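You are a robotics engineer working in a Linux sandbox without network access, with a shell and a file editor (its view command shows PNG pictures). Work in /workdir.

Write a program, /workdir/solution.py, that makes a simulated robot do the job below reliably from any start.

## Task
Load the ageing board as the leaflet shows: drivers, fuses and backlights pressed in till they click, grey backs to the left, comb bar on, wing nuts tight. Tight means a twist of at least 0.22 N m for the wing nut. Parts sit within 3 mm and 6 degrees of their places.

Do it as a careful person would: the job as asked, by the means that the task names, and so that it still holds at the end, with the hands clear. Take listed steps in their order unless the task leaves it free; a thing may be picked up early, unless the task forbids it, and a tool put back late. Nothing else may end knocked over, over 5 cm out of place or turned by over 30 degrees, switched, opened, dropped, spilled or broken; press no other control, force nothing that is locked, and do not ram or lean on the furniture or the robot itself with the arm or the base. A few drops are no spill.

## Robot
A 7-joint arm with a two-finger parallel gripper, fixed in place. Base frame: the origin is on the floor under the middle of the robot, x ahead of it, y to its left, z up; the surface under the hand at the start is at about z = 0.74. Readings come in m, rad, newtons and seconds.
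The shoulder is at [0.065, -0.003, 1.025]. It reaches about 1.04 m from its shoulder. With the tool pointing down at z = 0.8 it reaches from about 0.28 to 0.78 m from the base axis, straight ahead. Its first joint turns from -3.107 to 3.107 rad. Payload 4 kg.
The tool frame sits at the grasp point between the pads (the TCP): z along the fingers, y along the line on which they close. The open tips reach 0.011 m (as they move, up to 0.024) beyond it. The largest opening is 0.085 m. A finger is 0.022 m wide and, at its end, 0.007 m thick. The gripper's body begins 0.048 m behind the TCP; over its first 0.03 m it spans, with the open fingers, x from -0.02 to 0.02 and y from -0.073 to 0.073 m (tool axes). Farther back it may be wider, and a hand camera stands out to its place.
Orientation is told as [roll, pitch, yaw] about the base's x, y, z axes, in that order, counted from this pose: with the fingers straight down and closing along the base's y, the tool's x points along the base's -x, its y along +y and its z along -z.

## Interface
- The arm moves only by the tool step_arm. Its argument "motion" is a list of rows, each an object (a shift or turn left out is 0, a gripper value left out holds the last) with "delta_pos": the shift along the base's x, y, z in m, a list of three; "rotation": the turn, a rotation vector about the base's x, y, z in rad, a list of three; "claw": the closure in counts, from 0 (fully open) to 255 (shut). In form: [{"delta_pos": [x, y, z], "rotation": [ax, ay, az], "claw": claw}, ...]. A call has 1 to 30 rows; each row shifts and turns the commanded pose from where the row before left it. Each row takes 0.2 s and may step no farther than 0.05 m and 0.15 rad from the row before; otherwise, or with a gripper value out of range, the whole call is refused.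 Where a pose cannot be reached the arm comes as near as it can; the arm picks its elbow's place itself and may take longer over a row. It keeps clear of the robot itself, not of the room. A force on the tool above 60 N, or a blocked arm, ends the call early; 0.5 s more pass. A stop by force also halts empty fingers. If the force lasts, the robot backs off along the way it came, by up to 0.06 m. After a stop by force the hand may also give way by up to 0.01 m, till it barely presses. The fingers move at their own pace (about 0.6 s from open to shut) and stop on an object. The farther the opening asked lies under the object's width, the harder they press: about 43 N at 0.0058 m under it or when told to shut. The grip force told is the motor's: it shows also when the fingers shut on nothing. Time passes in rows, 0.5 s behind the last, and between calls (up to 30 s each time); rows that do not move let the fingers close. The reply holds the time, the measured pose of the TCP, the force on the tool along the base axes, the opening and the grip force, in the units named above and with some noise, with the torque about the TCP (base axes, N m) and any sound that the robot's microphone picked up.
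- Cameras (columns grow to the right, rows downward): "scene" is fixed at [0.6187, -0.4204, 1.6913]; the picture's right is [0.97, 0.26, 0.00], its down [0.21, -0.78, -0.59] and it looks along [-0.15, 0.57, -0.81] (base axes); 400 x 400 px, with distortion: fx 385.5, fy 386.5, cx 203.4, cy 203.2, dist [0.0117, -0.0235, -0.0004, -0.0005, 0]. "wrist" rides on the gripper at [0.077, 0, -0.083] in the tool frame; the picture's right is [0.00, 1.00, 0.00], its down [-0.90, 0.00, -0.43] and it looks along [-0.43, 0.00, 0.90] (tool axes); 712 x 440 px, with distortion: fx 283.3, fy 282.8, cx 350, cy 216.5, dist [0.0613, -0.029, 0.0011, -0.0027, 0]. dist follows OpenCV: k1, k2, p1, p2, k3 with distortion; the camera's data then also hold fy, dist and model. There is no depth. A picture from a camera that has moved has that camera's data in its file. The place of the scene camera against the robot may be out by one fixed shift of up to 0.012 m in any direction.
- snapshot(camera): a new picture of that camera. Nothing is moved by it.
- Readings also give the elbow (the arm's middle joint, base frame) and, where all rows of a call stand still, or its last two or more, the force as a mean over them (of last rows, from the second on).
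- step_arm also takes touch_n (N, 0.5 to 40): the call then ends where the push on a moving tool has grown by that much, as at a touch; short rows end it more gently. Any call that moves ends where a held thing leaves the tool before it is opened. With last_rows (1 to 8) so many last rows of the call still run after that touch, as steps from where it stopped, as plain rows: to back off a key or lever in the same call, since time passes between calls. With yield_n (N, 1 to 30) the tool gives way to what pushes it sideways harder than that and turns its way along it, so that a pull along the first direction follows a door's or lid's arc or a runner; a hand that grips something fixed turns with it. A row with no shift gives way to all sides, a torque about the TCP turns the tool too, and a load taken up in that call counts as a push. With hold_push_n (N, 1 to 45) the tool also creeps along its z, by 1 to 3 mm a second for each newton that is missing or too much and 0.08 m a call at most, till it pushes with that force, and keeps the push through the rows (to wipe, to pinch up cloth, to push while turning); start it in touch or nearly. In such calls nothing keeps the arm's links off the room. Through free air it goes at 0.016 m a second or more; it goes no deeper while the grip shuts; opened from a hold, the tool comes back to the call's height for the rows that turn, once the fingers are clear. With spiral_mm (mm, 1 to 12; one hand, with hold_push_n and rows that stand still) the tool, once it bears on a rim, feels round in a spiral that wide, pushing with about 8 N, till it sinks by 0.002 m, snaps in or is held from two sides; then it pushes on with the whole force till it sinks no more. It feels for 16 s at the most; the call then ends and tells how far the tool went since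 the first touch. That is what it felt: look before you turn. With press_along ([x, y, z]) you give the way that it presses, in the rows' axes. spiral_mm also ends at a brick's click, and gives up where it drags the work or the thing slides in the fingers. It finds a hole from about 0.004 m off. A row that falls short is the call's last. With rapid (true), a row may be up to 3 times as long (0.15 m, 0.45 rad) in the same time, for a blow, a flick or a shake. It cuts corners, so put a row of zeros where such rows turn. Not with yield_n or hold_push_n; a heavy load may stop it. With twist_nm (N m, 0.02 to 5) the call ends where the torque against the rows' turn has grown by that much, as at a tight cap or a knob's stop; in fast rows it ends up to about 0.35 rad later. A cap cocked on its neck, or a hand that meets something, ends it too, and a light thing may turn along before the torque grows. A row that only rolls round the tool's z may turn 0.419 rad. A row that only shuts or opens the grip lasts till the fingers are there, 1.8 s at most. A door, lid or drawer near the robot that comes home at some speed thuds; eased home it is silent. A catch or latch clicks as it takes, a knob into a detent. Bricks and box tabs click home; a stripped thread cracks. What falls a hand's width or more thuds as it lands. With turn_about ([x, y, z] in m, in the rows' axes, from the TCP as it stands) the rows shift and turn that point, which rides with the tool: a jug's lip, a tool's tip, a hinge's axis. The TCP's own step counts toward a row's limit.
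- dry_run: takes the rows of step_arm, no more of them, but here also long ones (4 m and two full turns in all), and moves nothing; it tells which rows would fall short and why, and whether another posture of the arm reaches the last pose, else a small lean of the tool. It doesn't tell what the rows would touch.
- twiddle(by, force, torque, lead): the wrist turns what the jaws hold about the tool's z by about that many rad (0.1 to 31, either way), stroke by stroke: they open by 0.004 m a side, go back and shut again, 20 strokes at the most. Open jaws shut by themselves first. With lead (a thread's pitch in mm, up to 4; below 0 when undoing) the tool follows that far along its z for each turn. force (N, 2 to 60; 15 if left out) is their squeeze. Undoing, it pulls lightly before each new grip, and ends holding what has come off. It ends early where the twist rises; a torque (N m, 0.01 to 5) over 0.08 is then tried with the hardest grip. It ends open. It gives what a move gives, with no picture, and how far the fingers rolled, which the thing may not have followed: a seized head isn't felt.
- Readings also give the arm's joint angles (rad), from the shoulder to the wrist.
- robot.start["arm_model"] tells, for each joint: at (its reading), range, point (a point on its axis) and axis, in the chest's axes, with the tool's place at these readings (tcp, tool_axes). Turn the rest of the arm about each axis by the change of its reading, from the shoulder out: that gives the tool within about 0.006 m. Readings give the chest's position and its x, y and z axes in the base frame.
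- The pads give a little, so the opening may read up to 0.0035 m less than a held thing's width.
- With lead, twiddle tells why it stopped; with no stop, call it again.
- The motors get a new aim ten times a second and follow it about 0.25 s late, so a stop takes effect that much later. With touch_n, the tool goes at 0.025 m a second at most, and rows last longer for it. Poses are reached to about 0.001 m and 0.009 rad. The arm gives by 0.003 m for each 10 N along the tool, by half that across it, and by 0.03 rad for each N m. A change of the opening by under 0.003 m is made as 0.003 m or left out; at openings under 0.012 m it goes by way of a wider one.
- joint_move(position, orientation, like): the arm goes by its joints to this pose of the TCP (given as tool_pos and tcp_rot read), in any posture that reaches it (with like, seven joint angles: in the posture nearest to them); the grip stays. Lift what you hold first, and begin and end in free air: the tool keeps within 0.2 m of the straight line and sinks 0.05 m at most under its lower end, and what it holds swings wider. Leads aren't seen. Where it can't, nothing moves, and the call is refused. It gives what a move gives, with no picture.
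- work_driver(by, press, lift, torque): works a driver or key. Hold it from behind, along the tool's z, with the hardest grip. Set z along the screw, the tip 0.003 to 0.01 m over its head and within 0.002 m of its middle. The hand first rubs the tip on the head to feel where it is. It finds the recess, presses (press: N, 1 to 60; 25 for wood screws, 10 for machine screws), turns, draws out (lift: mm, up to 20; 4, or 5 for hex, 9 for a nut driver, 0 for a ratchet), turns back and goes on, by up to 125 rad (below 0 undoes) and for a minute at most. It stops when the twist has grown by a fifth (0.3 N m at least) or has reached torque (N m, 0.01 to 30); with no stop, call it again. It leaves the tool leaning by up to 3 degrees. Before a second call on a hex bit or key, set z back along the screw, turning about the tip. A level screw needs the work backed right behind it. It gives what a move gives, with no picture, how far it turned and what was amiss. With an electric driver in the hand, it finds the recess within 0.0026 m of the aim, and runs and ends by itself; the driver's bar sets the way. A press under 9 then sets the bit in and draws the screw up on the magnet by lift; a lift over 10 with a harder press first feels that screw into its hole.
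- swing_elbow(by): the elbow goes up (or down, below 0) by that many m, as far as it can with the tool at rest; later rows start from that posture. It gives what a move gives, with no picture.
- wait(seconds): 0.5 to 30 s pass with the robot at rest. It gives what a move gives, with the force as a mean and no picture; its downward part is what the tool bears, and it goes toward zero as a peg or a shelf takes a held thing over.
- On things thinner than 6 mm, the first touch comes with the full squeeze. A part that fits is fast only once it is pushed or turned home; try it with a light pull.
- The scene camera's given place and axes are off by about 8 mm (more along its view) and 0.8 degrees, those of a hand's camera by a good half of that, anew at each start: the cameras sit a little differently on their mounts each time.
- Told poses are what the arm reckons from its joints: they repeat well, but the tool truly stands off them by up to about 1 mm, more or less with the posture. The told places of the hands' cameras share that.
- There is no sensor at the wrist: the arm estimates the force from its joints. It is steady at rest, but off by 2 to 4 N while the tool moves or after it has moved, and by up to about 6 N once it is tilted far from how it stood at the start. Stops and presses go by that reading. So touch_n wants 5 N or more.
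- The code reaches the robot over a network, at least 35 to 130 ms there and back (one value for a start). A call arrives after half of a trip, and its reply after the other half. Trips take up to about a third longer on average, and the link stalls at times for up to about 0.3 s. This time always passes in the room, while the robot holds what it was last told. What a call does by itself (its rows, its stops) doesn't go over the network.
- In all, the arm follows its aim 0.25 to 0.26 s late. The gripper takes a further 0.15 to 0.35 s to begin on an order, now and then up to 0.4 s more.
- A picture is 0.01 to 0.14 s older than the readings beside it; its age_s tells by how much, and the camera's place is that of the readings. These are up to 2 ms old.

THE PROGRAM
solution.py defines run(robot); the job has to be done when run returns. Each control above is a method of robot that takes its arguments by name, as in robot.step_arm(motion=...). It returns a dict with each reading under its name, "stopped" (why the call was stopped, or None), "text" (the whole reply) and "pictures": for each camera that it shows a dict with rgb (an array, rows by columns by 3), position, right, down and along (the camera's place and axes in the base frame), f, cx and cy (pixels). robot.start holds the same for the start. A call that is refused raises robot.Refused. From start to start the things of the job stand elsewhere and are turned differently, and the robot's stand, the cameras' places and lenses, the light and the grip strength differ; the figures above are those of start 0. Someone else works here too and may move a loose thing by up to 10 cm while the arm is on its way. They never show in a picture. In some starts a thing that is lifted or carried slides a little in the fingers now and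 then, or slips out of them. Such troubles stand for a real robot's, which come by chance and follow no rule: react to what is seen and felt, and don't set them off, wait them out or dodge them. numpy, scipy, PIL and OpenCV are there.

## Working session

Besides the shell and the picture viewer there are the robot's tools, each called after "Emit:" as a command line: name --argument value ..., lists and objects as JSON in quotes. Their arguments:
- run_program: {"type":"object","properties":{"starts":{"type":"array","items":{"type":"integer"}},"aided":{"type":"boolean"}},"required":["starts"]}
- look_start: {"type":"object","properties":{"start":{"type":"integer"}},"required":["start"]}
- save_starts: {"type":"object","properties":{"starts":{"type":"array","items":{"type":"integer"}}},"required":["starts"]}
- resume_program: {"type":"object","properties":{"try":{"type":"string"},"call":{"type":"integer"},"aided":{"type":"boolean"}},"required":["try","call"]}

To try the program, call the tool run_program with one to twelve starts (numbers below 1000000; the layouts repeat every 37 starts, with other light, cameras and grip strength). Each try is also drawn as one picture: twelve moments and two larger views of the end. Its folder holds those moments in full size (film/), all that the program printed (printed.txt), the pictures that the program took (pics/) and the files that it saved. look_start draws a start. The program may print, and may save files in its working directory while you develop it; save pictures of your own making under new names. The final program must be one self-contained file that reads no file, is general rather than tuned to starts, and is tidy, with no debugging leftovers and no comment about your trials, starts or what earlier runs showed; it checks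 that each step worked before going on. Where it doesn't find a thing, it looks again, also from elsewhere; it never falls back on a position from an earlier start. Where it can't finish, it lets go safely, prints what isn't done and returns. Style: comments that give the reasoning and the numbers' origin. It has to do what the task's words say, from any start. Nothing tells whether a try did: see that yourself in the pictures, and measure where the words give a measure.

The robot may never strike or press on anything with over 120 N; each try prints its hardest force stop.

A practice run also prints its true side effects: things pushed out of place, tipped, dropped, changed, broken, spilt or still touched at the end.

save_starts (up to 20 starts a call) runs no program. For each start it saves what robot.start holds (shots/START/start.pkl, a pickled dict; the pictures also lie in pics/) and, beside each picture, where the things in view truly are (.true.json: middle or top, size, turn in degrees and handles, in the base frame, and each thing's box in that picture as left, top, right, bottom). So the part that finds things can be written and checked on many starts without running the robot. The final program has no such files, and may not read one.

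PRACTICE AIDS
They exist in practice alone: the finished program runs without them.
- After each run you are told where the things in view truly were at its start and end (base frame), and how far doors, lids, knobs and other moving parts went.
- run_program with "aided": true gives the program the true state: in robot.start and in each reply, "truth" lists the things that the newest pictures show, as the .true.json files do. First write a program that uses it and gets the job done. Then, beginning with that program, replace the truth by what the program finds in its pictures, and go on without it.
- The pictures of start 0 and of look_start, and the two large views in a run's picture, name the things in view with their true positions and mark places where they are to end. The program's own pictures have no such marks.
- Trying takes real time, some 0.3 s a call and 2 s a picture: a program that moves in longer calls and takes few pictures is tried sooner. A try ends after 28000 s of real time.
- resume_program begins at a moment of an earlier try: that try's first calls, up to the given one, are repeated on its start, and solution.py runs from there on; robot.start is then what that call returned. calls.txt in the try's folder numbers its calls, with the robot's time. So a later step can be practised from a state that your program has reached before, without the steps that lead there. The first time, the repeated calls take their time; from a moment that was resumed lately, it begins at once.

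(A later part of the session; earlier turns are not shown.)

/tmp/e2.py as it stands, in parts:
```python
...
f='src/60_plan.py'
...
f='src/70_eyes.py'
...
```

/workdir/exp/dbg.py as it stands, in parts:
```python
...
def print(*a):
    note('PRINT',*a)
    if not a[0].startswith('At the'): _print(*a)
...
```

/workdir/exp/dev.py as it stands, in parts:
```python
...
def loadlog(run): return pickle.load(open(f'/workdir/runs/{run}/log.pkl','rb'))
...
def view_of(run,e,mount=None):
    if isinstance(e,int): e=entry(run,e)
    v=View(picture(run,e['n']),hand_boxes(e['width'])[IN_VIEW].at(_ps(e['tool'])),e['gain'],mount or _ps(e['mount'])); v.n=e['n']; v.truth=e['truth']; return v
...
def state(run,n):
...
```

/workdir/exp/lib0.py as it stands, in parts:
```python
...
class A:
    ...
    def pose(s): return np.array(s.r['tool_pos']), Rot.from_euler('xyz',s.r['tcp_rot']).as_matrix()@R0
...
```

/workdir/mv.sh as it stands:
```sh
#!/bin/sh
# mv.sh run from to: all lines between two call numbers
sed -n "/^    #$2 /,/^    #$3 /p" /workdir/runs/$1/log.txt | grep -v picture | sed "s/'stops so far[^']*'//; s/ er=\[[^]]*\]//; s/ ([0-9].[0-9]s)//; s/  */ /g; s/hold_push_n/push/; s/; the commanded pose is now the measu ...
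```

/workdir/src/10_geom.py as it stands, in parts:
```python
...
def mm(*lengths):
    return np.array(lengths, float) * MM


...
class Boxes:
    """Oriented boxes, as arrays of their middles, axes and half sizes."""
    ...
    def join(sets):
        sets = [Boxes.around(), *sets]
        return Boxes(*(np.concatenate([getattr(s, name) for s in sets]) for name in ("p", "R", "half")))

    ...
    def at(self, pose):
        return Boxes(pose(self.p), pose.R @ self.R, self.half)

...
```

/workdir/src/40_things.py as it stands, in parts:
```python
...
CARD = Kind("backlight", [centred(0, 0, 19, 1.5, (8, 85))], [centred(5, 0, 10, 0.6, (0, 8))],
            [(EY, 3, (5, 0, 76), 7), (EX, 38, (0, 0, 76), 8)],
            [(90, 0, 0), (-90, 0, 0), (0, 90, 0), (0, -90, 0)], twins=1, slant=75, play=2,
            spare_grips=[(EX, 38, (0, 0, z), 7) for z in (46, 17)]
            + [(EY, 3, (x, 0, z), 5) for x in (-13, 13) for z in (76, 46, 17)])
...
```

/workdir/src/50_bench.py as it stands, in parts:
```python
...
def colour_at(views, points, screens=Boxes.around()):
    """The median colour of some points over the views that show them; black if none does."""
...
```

Emit:
run_program --starts '[126,117]'

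```text
start 126: the program ran to its end; ended at 1347 s after 924 calls; force stops 0; side effects: none; picture: runs/035_start126/film.png
truly, at the start (base frame, m): blue comb bar middle [0.449, 0.158, 0.747], turned 146.0 degrees; silver spacer tube middle [0.754, 0.168, 0.785], turned -45.0 degrees; silver spacer tube middle [0.811, 0.111, 0.785], turned -45.0 degrees; white plug-in backlight middle [0.282, 0.524, 0.786], turned -45.0 degrees; white plug-in backlight middle [0.291, 0.621, 0.786], turned -45.0 degrees; white plug-in backlight middle [0.277, 0.423, 0.786], turned -45.0 degrees; green plug-in backlight middle [0.185, 0.515, 0.786], turned -45.0 degrees; green plug-in backlight middle [0.383, 0.529, 0.786], turned -45.0 degrees; green plug-in backlight middle [0.236, 0.57, 0.786], turned -45.0 degrees; orange plug-in backlight middle [0.337, 0.575, 0.786], turned -45.0 degrees; orange plug-in backlight middle [0.33, 0.476, 0.786], turned -45.0 degrees; orange plug-in backlight middle [0.231, 0.469, 0.786], turned -45.0 degrees; green driver block middle [0.626, 0.422, 0.747], turned -122.0 degrees; orange driver block middle [0.82, -0.072, 0.747], turned -93.0 degrees; white driver block middle [0.687, 0.165, 0.751], turned 161.0 degrees; purple fuse middle [0.668, 0.102, 0.757], turned -45.0 degrees
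truly, at the end (base frame, m): blue comb bar middle [0.449, 0.158, 0.747], turned 146.0 degrees; silver spacer tube middle [0.754, 0.168, 0.785], turned -45.0 degrees; silver spacer tube middle [0.811, 0.111, 0.785], turned -45.0 degrees; white plug-in backlight middle [0.282, 0.524, 0.786], turned -45.0 degrees; white plug-in backlight middle [0.291, 0.621, 0.786], turned -45.0 degrees; white plug-in backlight middle [0.462, 0.397, 0.806], turned -45.0 degrees; green plug-in backlight middle [0.554, 0.305, 0.806], turned -45.0 degrees; green plug-in backlight middle [0.517, 0.342, 0.807], turned -45.0 degrees; green plug-in backlight middle [0.236, 0.57, 0.786], turned -45.0 degrees; orange plug-in backlight middle [0.337, 0.575, 0.786], turned -45.0 degrees; orange plug-in backlight middle [0.591, 0.269, 0.806], turned -45.0 degrees; orange plug-in backlight middle [0.231, 0.469, 0.786], turned -45.0 degrees; green driver block middle [0.626, 0.422, 0.747], turned -122.0 degrees; orange driver block middle [0.82, -0.072, 0.747], turned -93.0 degrees; white driver block middle [0.687, 0.165, 0.751], turned 161.0 degrees; purple fuse middle [0.455, 0.326, 0.775], turned -45.0 degrees
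The board is loaded.

start 117: the program ran to its end; ended at 863 s after 624 calls; force stops 0; side effects: none; picture: runs/035_start117/film.png
truly, at the start (base frame, m): blue comb bar middle [0.344, -0.072, 0.747], turned -74.0 degrees; silver spacer tube middle [0.552, -0.365, 0.785], turned -90.0 degrees; silver spacer tube middle [0.552, -0.445, 0.785], turned -90.0 degrees; white plug-in backlight middle [0.47, 0.221, 0.786], turned -90.0 degrees; white plug-in backlight middle [0.545, 0.284, 0.786], turned -90.0 degrees; white plug-in backlight middle [0.395, 0.154, 0.786], turned -90.0 degrees; green plug-in backlight middle [0.395, 0.284, 0.786], turned -90.0 degrees; green plug-in backlight middle [0.545, 0.154, 0.786], turned -90.0 degrees; green plug-in backlight middle [0.47, 0.286, 0.786], turned -90.0 degrees; orange plug-in backlight middle [0.545, 0.219, 0.786], turned -90.0 degrees; orange plug-in backlight middle [0.47, 0.154, 0.786], turned -90.0 degrees; orange plug-in backlight middle [0.395, 0.219, 0.786], turned -90.0 degrees; green driver block middle [0.506, -0.323, 0.751], turned -161.0 degrees; orange driver block middle [0.609, -0.234, 0.747], turned -172.0 degrees; white driver block middle [0.287, -0.398, 0.747], turned 8.0 degrees; purple fuse middle [0.445, -0.35, 0.757], turned -90.0 degrees
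truly, at the end (base frame, m): blue comb bar middle [0.344, -0.072, 0.747], turned -74.0 degrees; silver spacer tube middle [0.552, -0.365, 0.785], turned -90.0 degrees; silver spacer tube middle [0.552, -0.445, 0.785], turned -90.0 degrees; white plug-in backlight middle [0.47, 0.221, 0.786], turned -90.0 degrees; white plug-in backlight middle [0.545, 0.284, 0.786], turned -90.0 degrees; white plug-in backlight middle [0.508, 0.004, 0.807], turned -90.0 degrees; green plug-in backlight middle [0.508, -0.126, 0.806], turned -90.0 degrees; green plug-in backlight middle [0.507, -0.074, 0.806], turned -90.0 degrees; green plug-in backlight middle [0.47, 0.286, 0.786], turned -90.0 degrees; orange plug-in backlight middle [0.545, 0.219, 0.786], turned -90.0 degrees; orange plug-in backlight middle [0.508, -0.178, 0.806], turned -90.0 degrees; orange plug-in backlight middle [0.395, 0.219, 0.786], turned -90.0 degrees; green driver block middle [0.506, -0.323, 0.751], turned -161.0 degrees; orange driver block middle [0.609, -0.234, 0.747], turned -172.0 degrees; white driver block middle [0.287, -0.398, 0.747], turned 8.0 degrees; purple fuse middle [0.452, -0.041, 0.775], turned -90.0 degrees
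The board is loaded.
```

```bash
cd /workdir && grep -h PECK runs/035_start117/log.txt | cut -c6-190; echo; grep -h PECK runs/035_start126/log.txt | cut -c6-190; python sm.py 035 | cut -c1-300
```

```text
fuse of the white zone x ax -0 -3.0:7.6 -2.7:7.8 -0.9:6.9 -1.1:6.7 -1.0:7.1 -0.3:7.3 0.5:7.0 0.7:7.5 1.3:7.2 2.0:8.6 1.8:7.2 2.1:6.4 2.0:6.4
fuse of the white zone y ax 90 -3.1:7.6 -1.5:7.5 -1.4:7.5 0.4:7.4 0.3:7.3 0.3:7.4 0.7:8.3 0.4:7.3 0.8:7.0 0.7:7.4 1.3:6.9
fuse of the green zone x ax -0 -2.5:7.6 -3.1:7.7 -1.4:6.4 -1.3:6.6 -0.8:6.5 -0.7:6.6 0.6:6.4 0.5:6.4 1.1:6.4 1.7:6.5 1.6:6.7 2.5:7.9 3.2:7.5
fuse of the green zone y ax 90 -2.2:7.7 -1.9:7.6 -0.4:6.4 -0.4:6.4 -0.2:6.5 -0.3:6.6 0.4:8.0 0.4:6.6 1.1:6.6 0.6:6.3 2.2:7.6
white backlight 1 x ax 90 -1.7:6.8 -1.6:6.7 -1.5:6.8 -1.1:6.5 -0.4:6.3 0.3:6.5 0.7:6.5 1.0:6.8 1.3:6.7 1.4:6.5 2.3:7.9 2.3:8.0 1.9:7.5
white backlight 1 y ax 180 -2.8:8.0 -2.2:8.0 -1.1:7.0 -1.0:6.8 -0.7:6.7 0.4:6.5 0.4:6.6 0.4:6.4 0.8:6.6 2.0:8.1 3.5:8.1
green backlight 1 x ax 90 -2.3:8.4 -0.9:7.0 -1.0:7.1 -1.1:7.1 -1.0:6.7 -0.7:6.6 0.2:6.5 0.6:7.0 1.8:7.0 1.8:7.2 2.0:7.3 1.7:7.4 2.8:8.6
green backlight 1 y ax 180 -3.0:8.5 -2.3:8.4 -1.3:8.5 -0.1:6.8 0.1:6.5 0.2:6.7 0.5:6.8 0.8:6.8 0.9:6.4 0.9:6.7 1.5:6.8
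green backlight 3 x ax 90 -3.4:8.5 -2.9:8.5 -1.3:7.3 -1.4:7.4 -1.1:6.9 -0.3:7.3 0.1:7.1 0.6:7.0 0.7:6.6 1.4:7.2 1.5:7.6 2.4:8.5 2.6:8.6
green backlight 3 y ax 180 -3.0:8.5 -2.1:8.7 -0.8:6.8 -0.9:7.1 -0.1:7.0 0.2:6.9 0.2:7.0 0.6:7.3 1.2:7.1 1.0:6.9 1.0:7.3
orange backlight 2 x ax 90 -2.6:8.2 -2.5:8.5 -2.2:8.4 -0.8:6.9 -0.3:7.1 -0.4:7.0 0.4:7.2 0.8:7.3 1.8:7.2 1.8:7.4 2.1:7.2 2.9:8.5 2.9:8.4
orange backlight 2 y ax 180 -2.6:8.4 -2.1:8.5 -0.9:7.1 -0.5:7.0 -0.3:6.9 -0.1:6.9 0.5:6.5 0.5:6.8 1.7:8.5 2.5:8.5 2.1:8.5

fuse of the white zone x ax 180 -3.0:5.7 -2.9:6.0 -1.5:6.0 -1.7:6.0 -0.7:5.7 -0.5:5.3 0.1:6.2 1.0:6.1 1.3:6.0 1.8:6.2 2.3:6.3 2.1:6.3 2.8:6.5
fuse of the white zone y ax -90 -2.5:7.1 -1.3:6.1 -1.3:5.6 -1.0:5.5 -0.4:5.2 -0.4:5.1 0.2:5.3 0.4:5.3 2.1:7.0 2.1:7.0 2.2:6.9
fuse of the white zone x ax 180 -3.3:6.6 -2.5:6.8 -2.3:7.0 -1.5:6.9 -0.4:7.3 -0.7:7.4 0.2:7.4 -0.2:7.2 1.6:6.8 1.8:6.6 2.1:6.2 2.8:6.2 2.6:5.9
fuse of the white zone y ax -90 -1.2:8.6 -1.1:6.9 -1.4:6.9 -0.6:6.9 -0.5:6.8 -0.3:6.9 0.5:6.8 0.5:6.5 0.8:6.8 1.2:6.6 1.4:6.5
fuse of the white zone x ax 180 -2.8:6.4 -2.7:6.5 -1.7:6.3 -1.7:6.2 -0.5:6.3 -0.5:6.2 -0.3:6.3 0.2:5.8 0.3:6.1 1.9:7.2 1.7:7.0 2.9:7.1 2.8:6.9
fuse of the white zone y ax -90 -2.7:7.4 -1.1:5.8 -0.8:6.1 -0.8:6.2 -0.9:6.5 -0.4:6.1 -0.1:6.1 0.4:5.9 0.0:6.5 2.2:7.4 2.6:7.5
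fuse of the green zone x ax -0 -3.4:6.6 -2.5:6.6 -1.2:5.5 -1.3:5.4 -1.3:5.8 -0.4:6.2 0.1:6.5 1.0:6.2 1.2:6.6 1.9:5.7 1.9:5.7 3.0:6.6 3.1:6.4
fuse of the green zone y ax 90 -2.8:6.6 0.0:6.8 -0.2:6.2 -0.1:6.3 -0.0:6.4 -0.1:6.5 0.1:6.5 0.7:6.7 1.0:6.4 1.4:6.5 0.9:6.3
white backlight 1 x ax 90 -3.1:7.4 -2.1:6.7 -1.9:6.7 -1.5:6.8 -0.2:6.9 -0.2:6.8 0.5:6.9 0.2:6.9 1.2:6.4 1.1:6.6 2.6:7.6 2.4:7.6 3.1:7.6
white backlight 1 y ax 180 -2.7:7.6 -1.1:6.7 -1.0:6.5 -1.1:6.8 -0.2:6.8 -0.2:6.7 0.6:6.6 0.7:6.6 2.1:7.5 2.1:7.7 2.4:7.6
green backlight 1 x ax 90 -3.0:7.5 -2.0:6.5 -1.8:6.4 -1.0:6.3 -0.8:6.6 -0.4:6.4 0.4:6.6 0.9:6.5 1.1:6.3 1.1:6.4 1.3:6.9 3.4:7.6 3.4:7.6
green backlight 1 y ax -180 -2.8:7.6 -0.8:6.4 -0.7:6.2 -1.0:6.3 -0.6:6.1 -0.3:6.7 0.2:5.9 0.6:6.7 1.8:7.8 1.6:7.6 3.0:7.7
green backlight 3 x ax 90 -2.4:6.7 -1.6:6.2 -1.7:6.7 -1.5:6.9 -1.2:6.2 -0.5:6.9 -0.3:6.8 0.6:7.0 1.2:6.5 1.2:6.6 1.9:7.6 2.2:7.5 3.5:7.4
green backlight 3 y ax -180 -2.8:7.5 -1.1:6.6 -2.0:7.4 -0.5:6.7 -0.5:6.7 0.4:6.6 0.5:6.5 0.7:6.7 0.6:6.5 2.4:7.6 3.3:7.5
orange backlight 2 x ax 90 -3.0:7.3 -1.8:6.2 -1.3:6.8 -1.3:6.0 -0.9:6.3 -0.2:6.5 -0.0:6.5 0.5:6.5 1.1:6.5 2.2:7.6 1.4:6.5 2.6:7.7 2.7:7.5
orange backlight 2 y ax -180 -2.3:7.6 -1.0:6.0 -1.1:6.4 -0.3:6.4 -0.3:6.5 -0.1:6.5 0.4:6.3 0.7:6.5 0.6:6.4 1.7:7.8 2.6:7.9
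## 035_start117 t 863 unwinds 0 forcestops 0 
  white card 1 #237: (w3 d10.9 -0>-0H) slip#243 x0.91 (w3 d10.9 -5>-5H) 
## 035_start126 t 1347 unwinds 0 forcestops 0 
  fuse white zone #52: (w5 d9.2 -5>-5H) slip#63 x0.88 x0.71 NOPLAN NOPLAN NOPLAN NOPLAN SHOVE x0.75 (w19 d10.6 -5>-5s) x0.82 (w5 d8.9 60>-30s) x0.79 (w5 d6.7 50>-40H) miss pushF !is not all the way down#340 x0.90 (w5 d8.4 -25>-4H) 
  white card 1 #533: (w3 d10.9 0>0H) slip#539 x0.96 (w3 d10.9 -5r-5>-5H) 
```

```bash
cd /workdir; ./mv.sh 034_start126 432 450 190 | grep -v "^ push"; cat src/50_bench.py
```

```text
 #432 2 t=771 p=[516.9 347. 879.3] e=[ 0. -0.1 -0.1] F=[-0.43 1.3 0.16] w=2.7 
 #433 5 t=772 p=[517. 347.1 960.2] e=[ 0.1 -0. 0.8] F=[-0.12 -0.47 0.29] w=2.7 
 #434 16 t=776 p=[387. 531.8 878.2] e=[ 0.5 -0.5 0.2] F=[-1.24 0.78 -1.09] w=2.7 
 #in
 in_hand #435 foot d(tool)=[ 0.4 -0.1 -0.1] rot [-0. 0.4 -0.1] share 0.92/0.93 
 #436 4 t=778 p=[387.3 532. 870.7] e=[ 0.5 -0.4 0.7] F=[-1.33 -0.08 -1.2 ] w=2.7 
 #437 10{'touch_n': 7} t=780 p=[386.7 531.6 856.1] e=[-0.2 -0.7 25.1] F=[-1.8 1.2 1.2] w=2.7 ['touch']
 #438 5{'push': 10, 'spiral_mm': 3} t=797 p=[385.4 533.5 855.8] e=[-1.5 1.2 -0.3] F=[-2.45 -1.17 8.57] w=3.1 ['the tool went since the first touch: [-0.0014, 0.0016, -0.0002]']
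 #439 6{'touch_n': 7} t=798 p=[385.4 533.5 855.7] e=[ 0. 0. 24.7] F=[0. 0.3 1.8] w=2.7 ['touch']
 sink False d=[-1.4 1.1 17.7]
 #440 2 t=799 p=[384.1 533.9 855.6] e=[-1.3 0.4 -0.1] F=[-0.15 0.63 1.37] w=14.0 
 #441 6 t=801 p=[384.9 533.4 890.3] e=[-1.1 0.5 -0.4] F=[-0.05 0.77 0.19] w=14.0 
 recovered likely [381.9 530.5 744.4] [45. -0. 1.7]
 examine for green backlight at [383. 530. 787.]
 #442 9 t=803 p=[285.1 584.7 867.7] e=[-0.6 0. 0.9] F=[-0.73 0.57 -0.97] w=85.0 
 #443 4 t=804 p=[285.2 585.3 857.1] e=[-0.5 0.6 0.3] F=[-0.63 1.36 -0.38] w=85.0 
 #445 7 t=806 p=[378.2 528.8 856.4] e=[-0.4 0.3 -0.4] F=[0.21 0.2 0.91] w=85.0 
 #447 7 t=808 p=[322.6 434.6 856.7] e=[-0.8 -0.5 -0.1] F=[-0.31 0.1 0.09] w=85.0 
 match #444 green backlight g=1 n=0 score 0.17 [383.5 532.8 749.6] [45.3 -7. 1.4] 
 match #444 green backlight g=120 n=0 score 0.93 [386.1 535.2 754.2] [-135.2 21.8 -0.2] 
 ENTER green backlight [386.1 535.2 754.2] [-135.2 21.8 -0.2]
 plan backlight w=3/14 d=10.9 yaw -10 lean 0 roll 0 -> stage yaw 160 lean -22 at [290. 623. 744.] tilt 0
 #449 4 t=818 p=[322.9 434.8 877.3] e=[-0.3 -0.2 0.5] F=[-1.15 0.39 0.71] w=85.0 
 #450 8 t=820 p=[362.6 511.8 885.4] e=[-0.3 -0. 0.2] F=[0.52 0.21 1.46] w=14.0 


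# ---------------------------------------------------------------- what is where

# Colours after balancing a picture so that the table top shows as TABLE_COLOUR.
TABLE_COLOUR, BROWN, PRINT_GREEN = np.array([[46, 100, 88], [128, 104, 82], [50, 118, 72]], float)
PAINTS = {"white": (1, 1, 1), "green": (0.48, 1, 0.48), "orange": (1, 0.6, 0.16),
          "purple": (0.62, 0.36, 1), "blue": (0.25, 0.45, 1)}


def colour_scores(rgb):
    """How near each colour is in hue to each of PAINTS, as cosines."""
    rgb = np.asarray(rgb) / (np.linalg.norm(rgb, axis=-1, keepdims=True) + 1e-6)
    return rgb @ np.array([unit(paint) for paint in PAINTS.values()]).T


def lamp_colour(rgb):
    return COLOURS[colour_scores(rgb)[:3].argmax()]


def colour_at(views, points, screens=Boxes.around()):
    """The median colour of some points over the views that show them; black if none does."""
    seen = []
    for view in views:
        px = view.pixels(points)
        shown = view.sees(px) & ~blocked(view.pose.p, points, (view.hand + screens).planes())
        seen.extend(view.sample(px[None], view.rgb)[0][shown])
    return np.median(seen, axis=0) if seen else np.zeros(3)


def disc(diameter):
    return cv2.getStructuringElement(cv2.MORPH_ELLIPSE, (int(diameter) | 1,) * 2)


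def grid(frame, half_x, half_y, cell):
    """A table of points on the frame's level plane."""
    x, y = np.meshgrid(np.arange(-half_x, half_x, cell), np.arange(-half_y, half_y, cell))
    return frame(np.dstack([x, y, 0 * x]))


def coverage(views, points, test):
    """For each point the share of the views showing it in which its colour passes the test."""
    passed, shown = np.zeros((2, *points.shape[:2]), np.float32)
    for view in views:
        clear = view.filled.copy()
        view.paint(clear, view.hand.corners(), 0)
        px = view.pixels(points)
        clear = view.sample(px, clear, cv2.INTER_NEAREST)
        passed += clear * test(*view.sample(px, view.rgb).transpose(2, 0, 1))
        shown += clear
    return passed / np.maximum(shown, 1)


def find_patch(cover, points, inside, outside, yaws):
    """Slides and turns a stencil over the map, for the most cover inside and the least outside.

    inside and outside are lists of solids seen from above. Returns the stencil's pose and the
    mean cover inside less that outside.
    """
    step, best = points[0, 1] - points[0, 0], (-1.0, None)
    cell, size = np.linalg.norm(step), np.abs(np.vstack(outside)).max() * 1.42
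    x, y = np.meshgrid(*[np.arange(-int(size / cell), int(size / cell) + 1) * cell] * 2)
    spots = np.column_stack([x.ravel(), y.ravel(), 0 * x.ravel()])
    for yaw in yaws:
        inner, outer = (Boxes.around(*solids).grown(UP).at(flat_pose((0, 0, 0), yaw - bearing(step))).holds(spots)
                        for solids in (inside, outside))
        outer &= ~inner
        stencil = (inner / inner.sum() - outer / outer.sum()).reshape(x.shape).astype(np.float32)
        _, score, _, (col, row) = cv2.minMaxLoc(cv2.filter2D(cover, -1, stencil, borderType=cv2.BORDER_CONSTANT))
        if score > best[0]:
            best = score, flat_pose(points[row, col], yaw)
    return best[1], best[0]


def with_rim(solid):
    """A solid's corners pushed 20 mm outwards."""
    return solid + np.sign(solid) * 20 * MM


def groups(points, radius):
    """Splits points into groups that are no wider than twice the radius, the fullest first."""
    while len(points):
        near = span(points[:, None] - points) < radius
        taken = span(points - points[near[near.sum(1).argmax()]].mean(0)) < radius + 2 * MM
        yield points[taken]
        points = points[~taken]


class Bench:
    """The places of the fixtures and the parts, and the specks: small cells in which something
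    lies that has not been recognised yet."""

    CELL = 2 * MM
    STRANGE = 26        # grey levels; a bare top's grain and mottling stay under this

    def __init__(self):
        self.table = 0.74       # the task's figure, until the board has been measured
        self.board = self.plate = self.rack = self.leaflet = None
        self.parts, self.zone_colours = [], ()
        self.specks, self.speck_colours = np.zeros((0, 3)), np.zeros(0, int)
        self.rim = None         # the hull of the table top

    # Finding the fixtures.

    def find_board(self, views):
        """The print is greener than the table and has less blue in it."""
        points = grid(flat_pose([*views[0].pose.p[:2], self.table + BOARD_HEIGHT * MM]), 0.8, 0.8, 5 * MM)
        cover = coverage(views, points, lambda r, g, b: (g > 1.2 * r) & (b < 0.76 * g))
        guess, score = find_patch(cover, points, [PRINT], [with_rim(PRINT)], np.arange(0, 180, 3) * DEG)
        if score < 0.35:
            return False
        fits = [fit_pose(views, BOARD.model, guess @ side, (10, 10, 4), (0.3, 0.3, 3), (8, 6, 4, 3, 2))
                for side in EITHER_WAY]
        self.board, share = max(fits, key=lambda f: f[1])
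        return share > 0.4

    def find_rim(self, views):
        """The table top is the largest teal patch."""
        points = grid(flat_pose([*self.board.p[:2], self.table], bearing(self.board.x)), 0.8, 0.5, 4 * MM)
        teal = coverage(views, points, lambda r, g, b: (g > 1.3 * r) & (b > 0.7 * g) & (g > 30)) > 0.7
        _, patches = cv2.connectedComponents(cv2.morphologyEx(teal.astype(np.uint8), cv2.MORPH_OPEN, disc(5)))
        self.rim = ConvexHull(points[patches == np.bincount(patches[patches > 0]).argmax(), :2])
        return points

    def find_surroundings(self, views):
        """The table's edge, the two brown plates and the leaflet, which stand about square to the board."""
        points = self.find_rim(views)
        inland = self.inland(points) > 0.01
        yaws = bearing(self.board.x) + np.arange(-24, 25, 3) * DEG
        brown = inland * coverage(views, points, lambda r, g, b: (r > 1.08 * g) & (g > 1.05 * b))
        purple = coverage(views, points + 15 * MM * UP, lambda r, g, b: (b > 1.5 * g) & (r > 1.2 * g))
        plates = []
        for _ in range(2):
            pose, score = find_patch(brown, points, [PLATE_TOP], [with_rim(PLATE_TOP)], yaws)
            if score < 0.3:
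                return False
            near = span(points - pose.p) < 0.16
            brown[near] = 0
            plates.append((purple[near].sum(), pose))
        (_, self.rack), (_, self.plate) = sorted(plates, key=lambda p: p[0])       # the fuses are on the plate
        pale = inland * coverage(views, points, lambda r, g, b: (r > 0.8 * g) & (b > 0.8 * g))
        self.leaflet, score = find_patch(pale, points, [box((-211, 211), (0, 60), (0, 1))],
                                         [box((-241, 241), (-30, 30), (0, 1))], yaws)
        return score > 0.3 and self.fit_surroundings(views, (16, 12, 8, 5, 3))

    def fit_surroundings(self, views, reaches):
        shares = []
        for name, model, z in (("plate", PLATE.model, PLATE_HEIGHT), ("rack", RACK.model, PLATE_HEIGHT),
                               ("leaflet", LEAFLET, 0)):
            guess = getattr(self, name)
            pose, share = fit_pose(views, model, guess.raised(self.table + z * MM - guess.p[2]),
                                   (15, 15, 0.5), (0.05, 0.05, 4), reaches, spacing=6)
            setattr(self, name, pose)
            shares.append(share)
        return min(shares) > 0.1

    def calibrate(self, views, height_error):
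        """Fits the board's pose together with the true seat of the camera on the hand, which is
        some 5 mm and half a degree from the told one. Returns that correction."""
        def place(x, k):
            # Moving the camera comes to the same as moving the board the other way.
            return views[k].pose @ (views[k].told @ Pose().nudged(x[:6])).inv() @ self.board.nudged(x[6:])

        sigma = [*mm(6, 6, 6), 0.01, 0.01, 0.01, *mm(10, 10, height_error), 0.002, 0.002, 0.03]
        x, share = fit(views, BOARD.model, place, sigma, (12, 10, 8, 6, 4, 3, 2, 2), spacing=6)
        if share < 0.5:
            raise Trouble("the board does not look the same from all sides")
        self.board, mount = self.board.nudged(x[6:]), Pose().nudged(x[:6])
        self.table = self.board.p[2] - BOARD_HEIGHT * MM
        for view in views:
            view.pose = view.told @ mount
        return mount

    def take_stock(self, views):
        """Reads the zones' colours, and lists the parts. Those in holders are placed by their holders."""
        stripes = [colour_scores(colour_at(views, self.board(mm(*[(x + d, -9.1, 0) for d in (-20, 0, 20)]))))
                   for x in ZONES]
        order = max(itertools.permutations(range(3)), key=lambda o: sum(s[k] for s, k in zip(stripes, o)))
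        self.zone_colours = [COLOURS[k] for k in order]
        self.parts = [Part(FUSE, "purple", self.plate @ pose) for pose in FUSE_SEATS]
        self.parts += [Part(TUBE, "white", self.plate @ pose) for pose in TUBE_SEATS]
        cards = [Part(CARD, None, self.rack @ pose) for pose in CARD_SEATS]
        screens = Boxes.join(CARD.boxes.at(card.pose) for card in cards)
        for card in cards:
            # The front is more colourful than the grey back, or, if it is white, half as bright again.
            faces = [colour_at(views, card.pose(mm(*[(x, y, 70) for x in (-8, 0, 8)])), screens) for y in (-2, 2)]
            front = np.argmax([face.max() + np.ptp(face) for face in faces])
            card.colour, card.pose = lamp_colour(faces[front]), card.pose @ EITHER_WAY[front]
        self.parts += cards + [Part(BAR, "blue")] + [Part(DRIVER, colour) for colour in COLOURS[::-1]]
        self.parts += [Part(NUT, "white") for _ in STUDS]

    # The room that things take up.

    def inland(self, points):
        """How far inside the table's edge each point lies."""
        return -(points[..., :2] @ self.rim.equations[:, :2].T + self.rim.equations[:, 2]).max(-1)

    def tops(self):
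        """The boxes that parts can lie on."""
        return Boxes.join([PLATE.base.at(self.plate), RACK.base.at(self.rack), BOARD.base.at(self.board)])

    def height_under(self, points):
        """The height of the table, plate or board under each point."""
        heights, tops = np.full(len(points), self.table), self.tops()
        for k, pose in enumerate((self.plate, self.rack, self.board)):
            heights[tops[[k]].grown(UP).holds(points)] = pose.p[2]
        return heights

    def under(self, point):
        return np.append(point[:2], self.height_under(point[None]))

    def laid_flat(self, kind, pose):
        """The pose with the part flat on the top under it, if it is within 6 degrees and 4 mm of that."""
        face = np.rint(pose.R[2] * 0.503)       # the part's axis that is within 6 degrees of upright
        if face.any() and (face[2] < 1 or not kind.clicks):
            flat = kind.resting(turn(turn_onto(pose.R @ face, UP)) @ pose.R, self.under(pose(kind.middle)))
            if np.linalg.norm(flat(kind.middle) - pose(kind.middle)) < 4 * MM:
                return flat
        return None

    def placed(self, *but):
        """The boxes of the parts whose places are known, but for some."""
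        return Boxes.join(p.kind.boxes.at(p.pose) for p in self.parts if p.pose and p not in but)

    def known(self, *but):
        """The boxes of everything recognised that stands on the tops, but for some parts."""
        return Boxes.join([BOARD.fittings.at(self.board), PLATE.fittings.at(self.plate), RACK.fittings.at(self.rack),
                           LEAFLET_BOXES.at(self.leaflet), self.placed(*but)])

    def layer(self, height):
        """A box over the whole table, so many mm high."""
        return Boxes.around(box((-2000, 2000), (-2000, 2000), (-50, height))).at(flat_pose(UP * self.table))

    def obstacles(self, *but, margin=1.5 * MM):
        """What the hand must keep out of. A speck counts as 16 mm high, like a lying nut."""
        if self.leaflet is None:
            return self.layer(280)      # until the leaflet is found, it may be anywhere
        low = self.specks[self.specks[:, 2] < self.table + 0.01]        # those on the board are mostly glare
        specks = Boxes(low + 8 * MM * UP, np.tile(np.eye(3), (len(low), 1, 1)), np.tile(mm(1, 1, 8), (len(low), 1)))
        return (self.layer(0) + self.tops()).grown(0.3 * MM) + (self.known(*but) + specks).grown(margin)

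    # Finding loose things.

    def strangeness(self, view, px, covers):
        """For a table of pixels: how far the view's colour there is from that of the bare top in any
        light (NaN where `covers` are in the way), that colour, and whether the top is the board's print."""
        top = np.zeros_like(view.filled)
        view.paint(top, [np.insert(self.rim.points[self.rim.vertices], 2, self.table, axis=1)], 1)
        view.paint(top, self.tops().corners()[:2], 2, rim=4)
        view.paint(top, self.tops().corners()[2:], 0)
        view.paint(top, [self.board(PRINT)], 3)
        view.paint(top, (covers + view.hand).corners(), 0)
        top = view.sample(px, top * view.filled, cv2.INTER_NEAREST)
        rgb = view.sample(px, view.rgb)
        off = [np.linalg.norm(rgb - np.clip(rgb @ bare / (bare @ bare), 0, 1.35)[..., None] * bare, axis=2)
               for bare in (TABLE_COLOUR, BROWN, PRINT_GREEN)]       # shadows darken without limit
        # An edge of a brown plate shows a mixture of the two colours.
        return np.choose(top, [np.nan, *off, np.abs(rgb @ unit(np.cross(TABLE_COLOUR, BROWN)))]), rgb, top == 3

    def evidence(self, view, part):
        """A picture of the evidence for the part: 1 where its colour shows and no known thing accounts for
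        that, -1 where a bare top shows, and in between where the part could be behind something."""
        image, px = np.full(view.shape, -1, np.float32), np.dstack(np.indices(view.shape)[::-1])
        view.paint(image, self.known().corners(), -0.3, rim=-0.3)
        for colour in sorted(part.colours, key="white".__ne__):
            covers = [p.kind.boxes.at(p.pose) for p in self.parts if p.pose and colour in p.colours]
            covers += [Boxes.around(s).at(self.board) for s, c in zip(STRIPES, self.zone_colours) if c == colour]
            covers += [BOARD.fittings[len(SOCKETS):].at(self.board)] * (colour == "white")
            off, rgb, _ = self.strangeness(view, px, Boxes.join(covers + [LEAFLET_BOXES.at(self.leaflet)]))
            image[np.isnan(off) & (image < 0)] = 0
            # Glare turns a colour towards white, so each colour but white is given a lead.
            scores = colour_scores(rgb) + 0.03 * (np.array(list(PAINTS)) == colour) * (colour != "white")
            image[(off > self.STRANGE) & (scores.argmax(-1) == list(PAINTS).index(colour))] = 1
        return cv2.GaussianBlur(image, (0, 0), 1)

    def support(self, views, images, part, pose):
        """The mean evidence on the part's body in this pose, over what the views would show of it.
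        It is -1 for a pose that is sunk into a top or into another part, or hangs in the air."""
        kind, known, corners = part.kind, self.known(part).near(pose.p, 0.2), pose(part.kind.corners)
        clearance, boxes = (corners[:, 2] - self.table).min(), kind.boxes.at(pose)
        if (clearance < -3.5 * MM or self.tops().grown(-3.5 * MM).holds(corners).any()
                or boxes.grown(-4 * MM).meets(self.placed(part).grown(-4 * MM))
                or clearance > 3 * MM and not boxes.grown(3 * MM).meets(known + self.tops())):
            return -1.0
        points, total, count = pose(kind.skin), 0.0, 1.0
        for view, image in zip(views, images):
            px = view.pixels(points)
            weights = kind.showing(kind.normals @ pose.R.T, unit(view.pose.p - pose.p)) * view.sees(px)
            weights *= ~blocked(view.pose.p, points, (view.hand + known).planes())
            total, count = total + weights @ view.sample(px[None], image)[0], count + weights.sum()
        return total / count

    def glimpses(self, views, images, part, point):
        """Groups of spots in the room round the point that show the part's colour in all the views."""
        spots = (grid(flat_pose([*point[:2], self.table]), 0.12, 0.12, 3 * MM).reshape(-1, 1, 3)
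                 + np.arange(0, 0.12, 3 * MM)[:, None] * UP)
        odds = np.mean([view.sample(view.pixels(spots), image) for view, image in zip(views, images)], axis=0)
        odds *= (odds > 0.5) & (self.inland(spots) > 0) & (spots[..., 2] >= self.height_under(spots[:, 0])[:, None])
        if np.count_nonzero(odds) < 4:
            return []
        spots = np.random.default_rng(0).choice(spots.reshape(-1, 3), 1000, p=(odds ** 6).ravel() / (odds ** 6).sum())
        return [group for group in groups(spots, part.kind.radius + 3 * MM) if len(group) > 10]

    @staticmethod
    def tumbled(views, images, kind, spots):
        """Poses at any tilt, best first, in which the part's body covers the most evidence in all views.
        Each starts with some point of it on one of the spots, and climbs from there by random steps."""
        def covered(p, R):
            points, normals = p[:, None] + (kind.skin - kind.middle) @ R.swapaxes(1, 2), kind.normals @ R.swapaxes(1, 2)
            return sum((kind.showing(normals, unit(view.pose.p - spots[0]))
                        * view.sample(view.pixels(points), image)).sum(1) for view, image in zip(views, images))

        chance = np.random.default_rng(0)
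        R = Rotation.from_quat(chance.normal(size=(160, 4))).as_matrix()
        p = chance.choice(spots, len(R)) - np.einsum("nij,nj->ni", R, chance.choice(kind.skin, len(R)) - kind.middle)
        score = covered(p, R)
        for scale in np.geomspace(1, 0.05, 200):
            step = scale * chance.normal(size=(len(p), 6)) * chance.random((len(p), 1))
            q, S = p + 0.4 * kind.radius * step[:, :3], Rotation.from_rotvec(step[:, 3:]).as_matrix() @ R
            new = covered(q, S)
            gain = new > score
            p[gain], R[gain], score[gain] = q[gain], S[gain], new[gain]
        return [pose_with(R[k], kind.middle, p[k]) for k in np.argsort(-score)]

    def map_specks(self, views, frame, half_x, half_y):
        """Renews the specks in a rectangle. Glare wanders from view to view and things do not,
        so a cell holds something only if it looks strange in over two thirds of the views of it."""
        points = grid(frame, half_x, half_y, self.CELL)
        points[..., 2] = self.height_under(points.reshape(-1, 3)).reshape(points.shape[:2])
        covers = self.known() + Boxes.around(*STRIPES).at(self.board)
        off, rgb, on_print = map(np.array, zip(*(self.strangeness(view, view.pixels(points + 7 * MM * UP), covers)
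                                                 for view in views)))
        off[on_print != (points[..., 2] > self.table + 15 * MM)] = np.nan
        count = (~np.isnan(off)).sum(0)
        seen = (count >= 2) & (self.inland(points) > 0)
        pick = np.argsort(off, axis=0)[(count // 3,) + tuple(np.indices(count.shape))]       # NaN sorts last
        off = np.where(seen, np.take_along_axis(off, pick[None], 0)[0], 0).astype(np.float32)
        # What glare is left is wider than any part.
        strange = cv2.morphologyEx(off, cv2.MORPH_TOPHAT, disc(48 * MM / self.CELL)) > self.STRANGE
        rows, cols = (2 * k for k in np.nonzero(strange[::2, ::2]))
        cells = np.rint((frame.inv()(self.specks)[:, :2] + [half_x, half_y]) / self.CELL).astype(int)
        within = ((cells >= 0) & (cells < seen.shape[::-1])).all(1)
        self.keep_specks(~(within & seen[cells[:, 1] * within, cells[:, 0] * within]))
        self.specks = np.vstack([self.specks, points[rows, cols]])
        self.speck_colours = np.append(self.speck_colours, colour_scores(rgb[pick[rows, cols], rows, cols]).argmax(1))

    def keep_specks(self, which):
        self.specks, self.speck_colours = self.specks[which], self.speck_colours[which]

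    def enter(self, part, pose):
        """Notes where a part is. The specks on it and in a 7 mm fringe of blur are explained by it."""
        part.pose, part.measured = pose, True
        self.keep_specks(~part.kind.boxes.at(pose).grown(7 * MM).holds(self.specks + 7 * MM * UP))

    def heaps(self, part):
        """Groups of specks that have the part's colour and are no wider than it, the fullest first."""
        specks = self.specks[np.isin(self.speck_colours, [list(PAINTS).index(c) for c in part.colours])]
        return [heap for heap in groups(specks, part.kind.radius + 3 * MM) if len(heap) >= 3]

    def empty_holders(self, part):
        """The poses in which the part could stand in a holder."""
        poses = {FUSE: [self.plate @ pose for pose in FUSE_SEATS],
                 CARD: [self.rack @ pose @ side for pose in CARD_SEATS for side in EITHER_WAY]}
        others = self.placed(part).grown(2 * MM)
        return [pose for pose in poses.get(part.kind, ())
                if not any(part.kind.boxes.at(pose.raised(height)).meets(others) for height in (0, 0.012, 0.024))]

    def free_spots(self, part, goal, ample=0.06):
        """Seven places on the bare table with `ample` room round them, near the part's way to the goal and where
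        the arm moves most freely, 0.58 m from its base."""
        points = grid(flat_pose(UP * self.table), 0.8, 0.8, 0.02).reshape(-1, 3)
        points = points[(np.abs(span(points) - 0.58) < 0.2) & (self.inland(points) > part.kind.radius + 0.05)]
        room = np.minimum((self.known(part) + self.tops()).distance(points),
                          span(points[:, None] - self.specks).min(1, initial=1)) - part.kind.radius
        worth = (np.minimum(room, ample) - 0.15 * np.abs(span(points) - 0.58)
                 - 0.04 * (span(points - part.middle) + span(points - goal)))
        spots = []
        for k in np.argsort(-worth):
            if room[k] > 0.012 and len(spots) < 7 and all(span(points[k] - spot) > 0.09 for spot in spots):
                spots.append(points[k])
        return spots
```

```bash
cd /workdir && grep -h "^SURVEY" runs/*/log.txt | sed 's/.*cards//; s/(.*//' | sort | uniq -c; cat > exp/t49.py <<'EOF'
exec(open('/workdir/exp/dev.py').read())
for d in sorted(glob.glob('/workdir/runs/03[4-9]*')):
    run=d.split('/')[-1]; L=loadlog(run); k=[i for i,e in enumerate(L) if len(e['specks'][0])][0]
    j=state(run,L[k]['n']); views=[view_of(run,e,j.eyes.mount) for e in L[:k]]
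    cards=[p for p in j.bench.parts if p.kind is CARD]; screens=Boxes.join(CARD.boxes.at(c.pose) for c in cards)
    print(run,' '.join('%s %d/%d'%(c.colour[0],*[f.max()+np.ptp(f) for f in [colour_at(views,c.pose(mm(*[(x,y,70) for x in (-8,0,8)])),screens) for y in (-2,2)]]) for c in cards))
EOF
python exp/t49.py
```

```text
     61  ['w', 'o', 'g', 'o', 'w', 'o', 'g', 'g', 'w'] 
034_start123 w 177/119 o 301/120 g 221/113 o 291/126 w 176/122 o 304/120 g 204/132 g 215/136 w 167/124
034_start124 w 174/112 o 284/113 g 213/91 o 295/120 w 175/117 o 302/114 g 198/124 g 213/127 w 165/120
034_start126 w 186/109 o 295/117 g 217/111 o 311/129 w 172/124 o 307/124 g 214/129 g 209/136 w 169/127
034_start128 w 192/105 o 324/116 g 236/104 o 332/119 w 191/113 o 340/109 g 222/122 g 219/122 w 183/113
034_start130 w 181/112 o 311/117 g 228/107 o 299/123 w 173/118 o 325/113 g 208/123 g 217/131 w 173/118
034_start131 w 194/105 o 310/116 g 229/116 o 329/120 w 185/115 o 330/117 g 207/121 g 220/131 w 183/119
034_start134 w 197/109 o 306/115 g 233/112 o 313/124 w 187/121 o 319/116 g 223/129 g 215/134 w 181/121
035_start117 w 187/116 o 286/119 g 236/121 o 288/125 w 173/121 o 313/124 g 200/133 g 211/146 w 171/128
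035_start126 w 185/108 o 293/117 g 216/114 o 312/127 w 173/124 o 312/124 g 211/131 g 209/135 w 168/128
```

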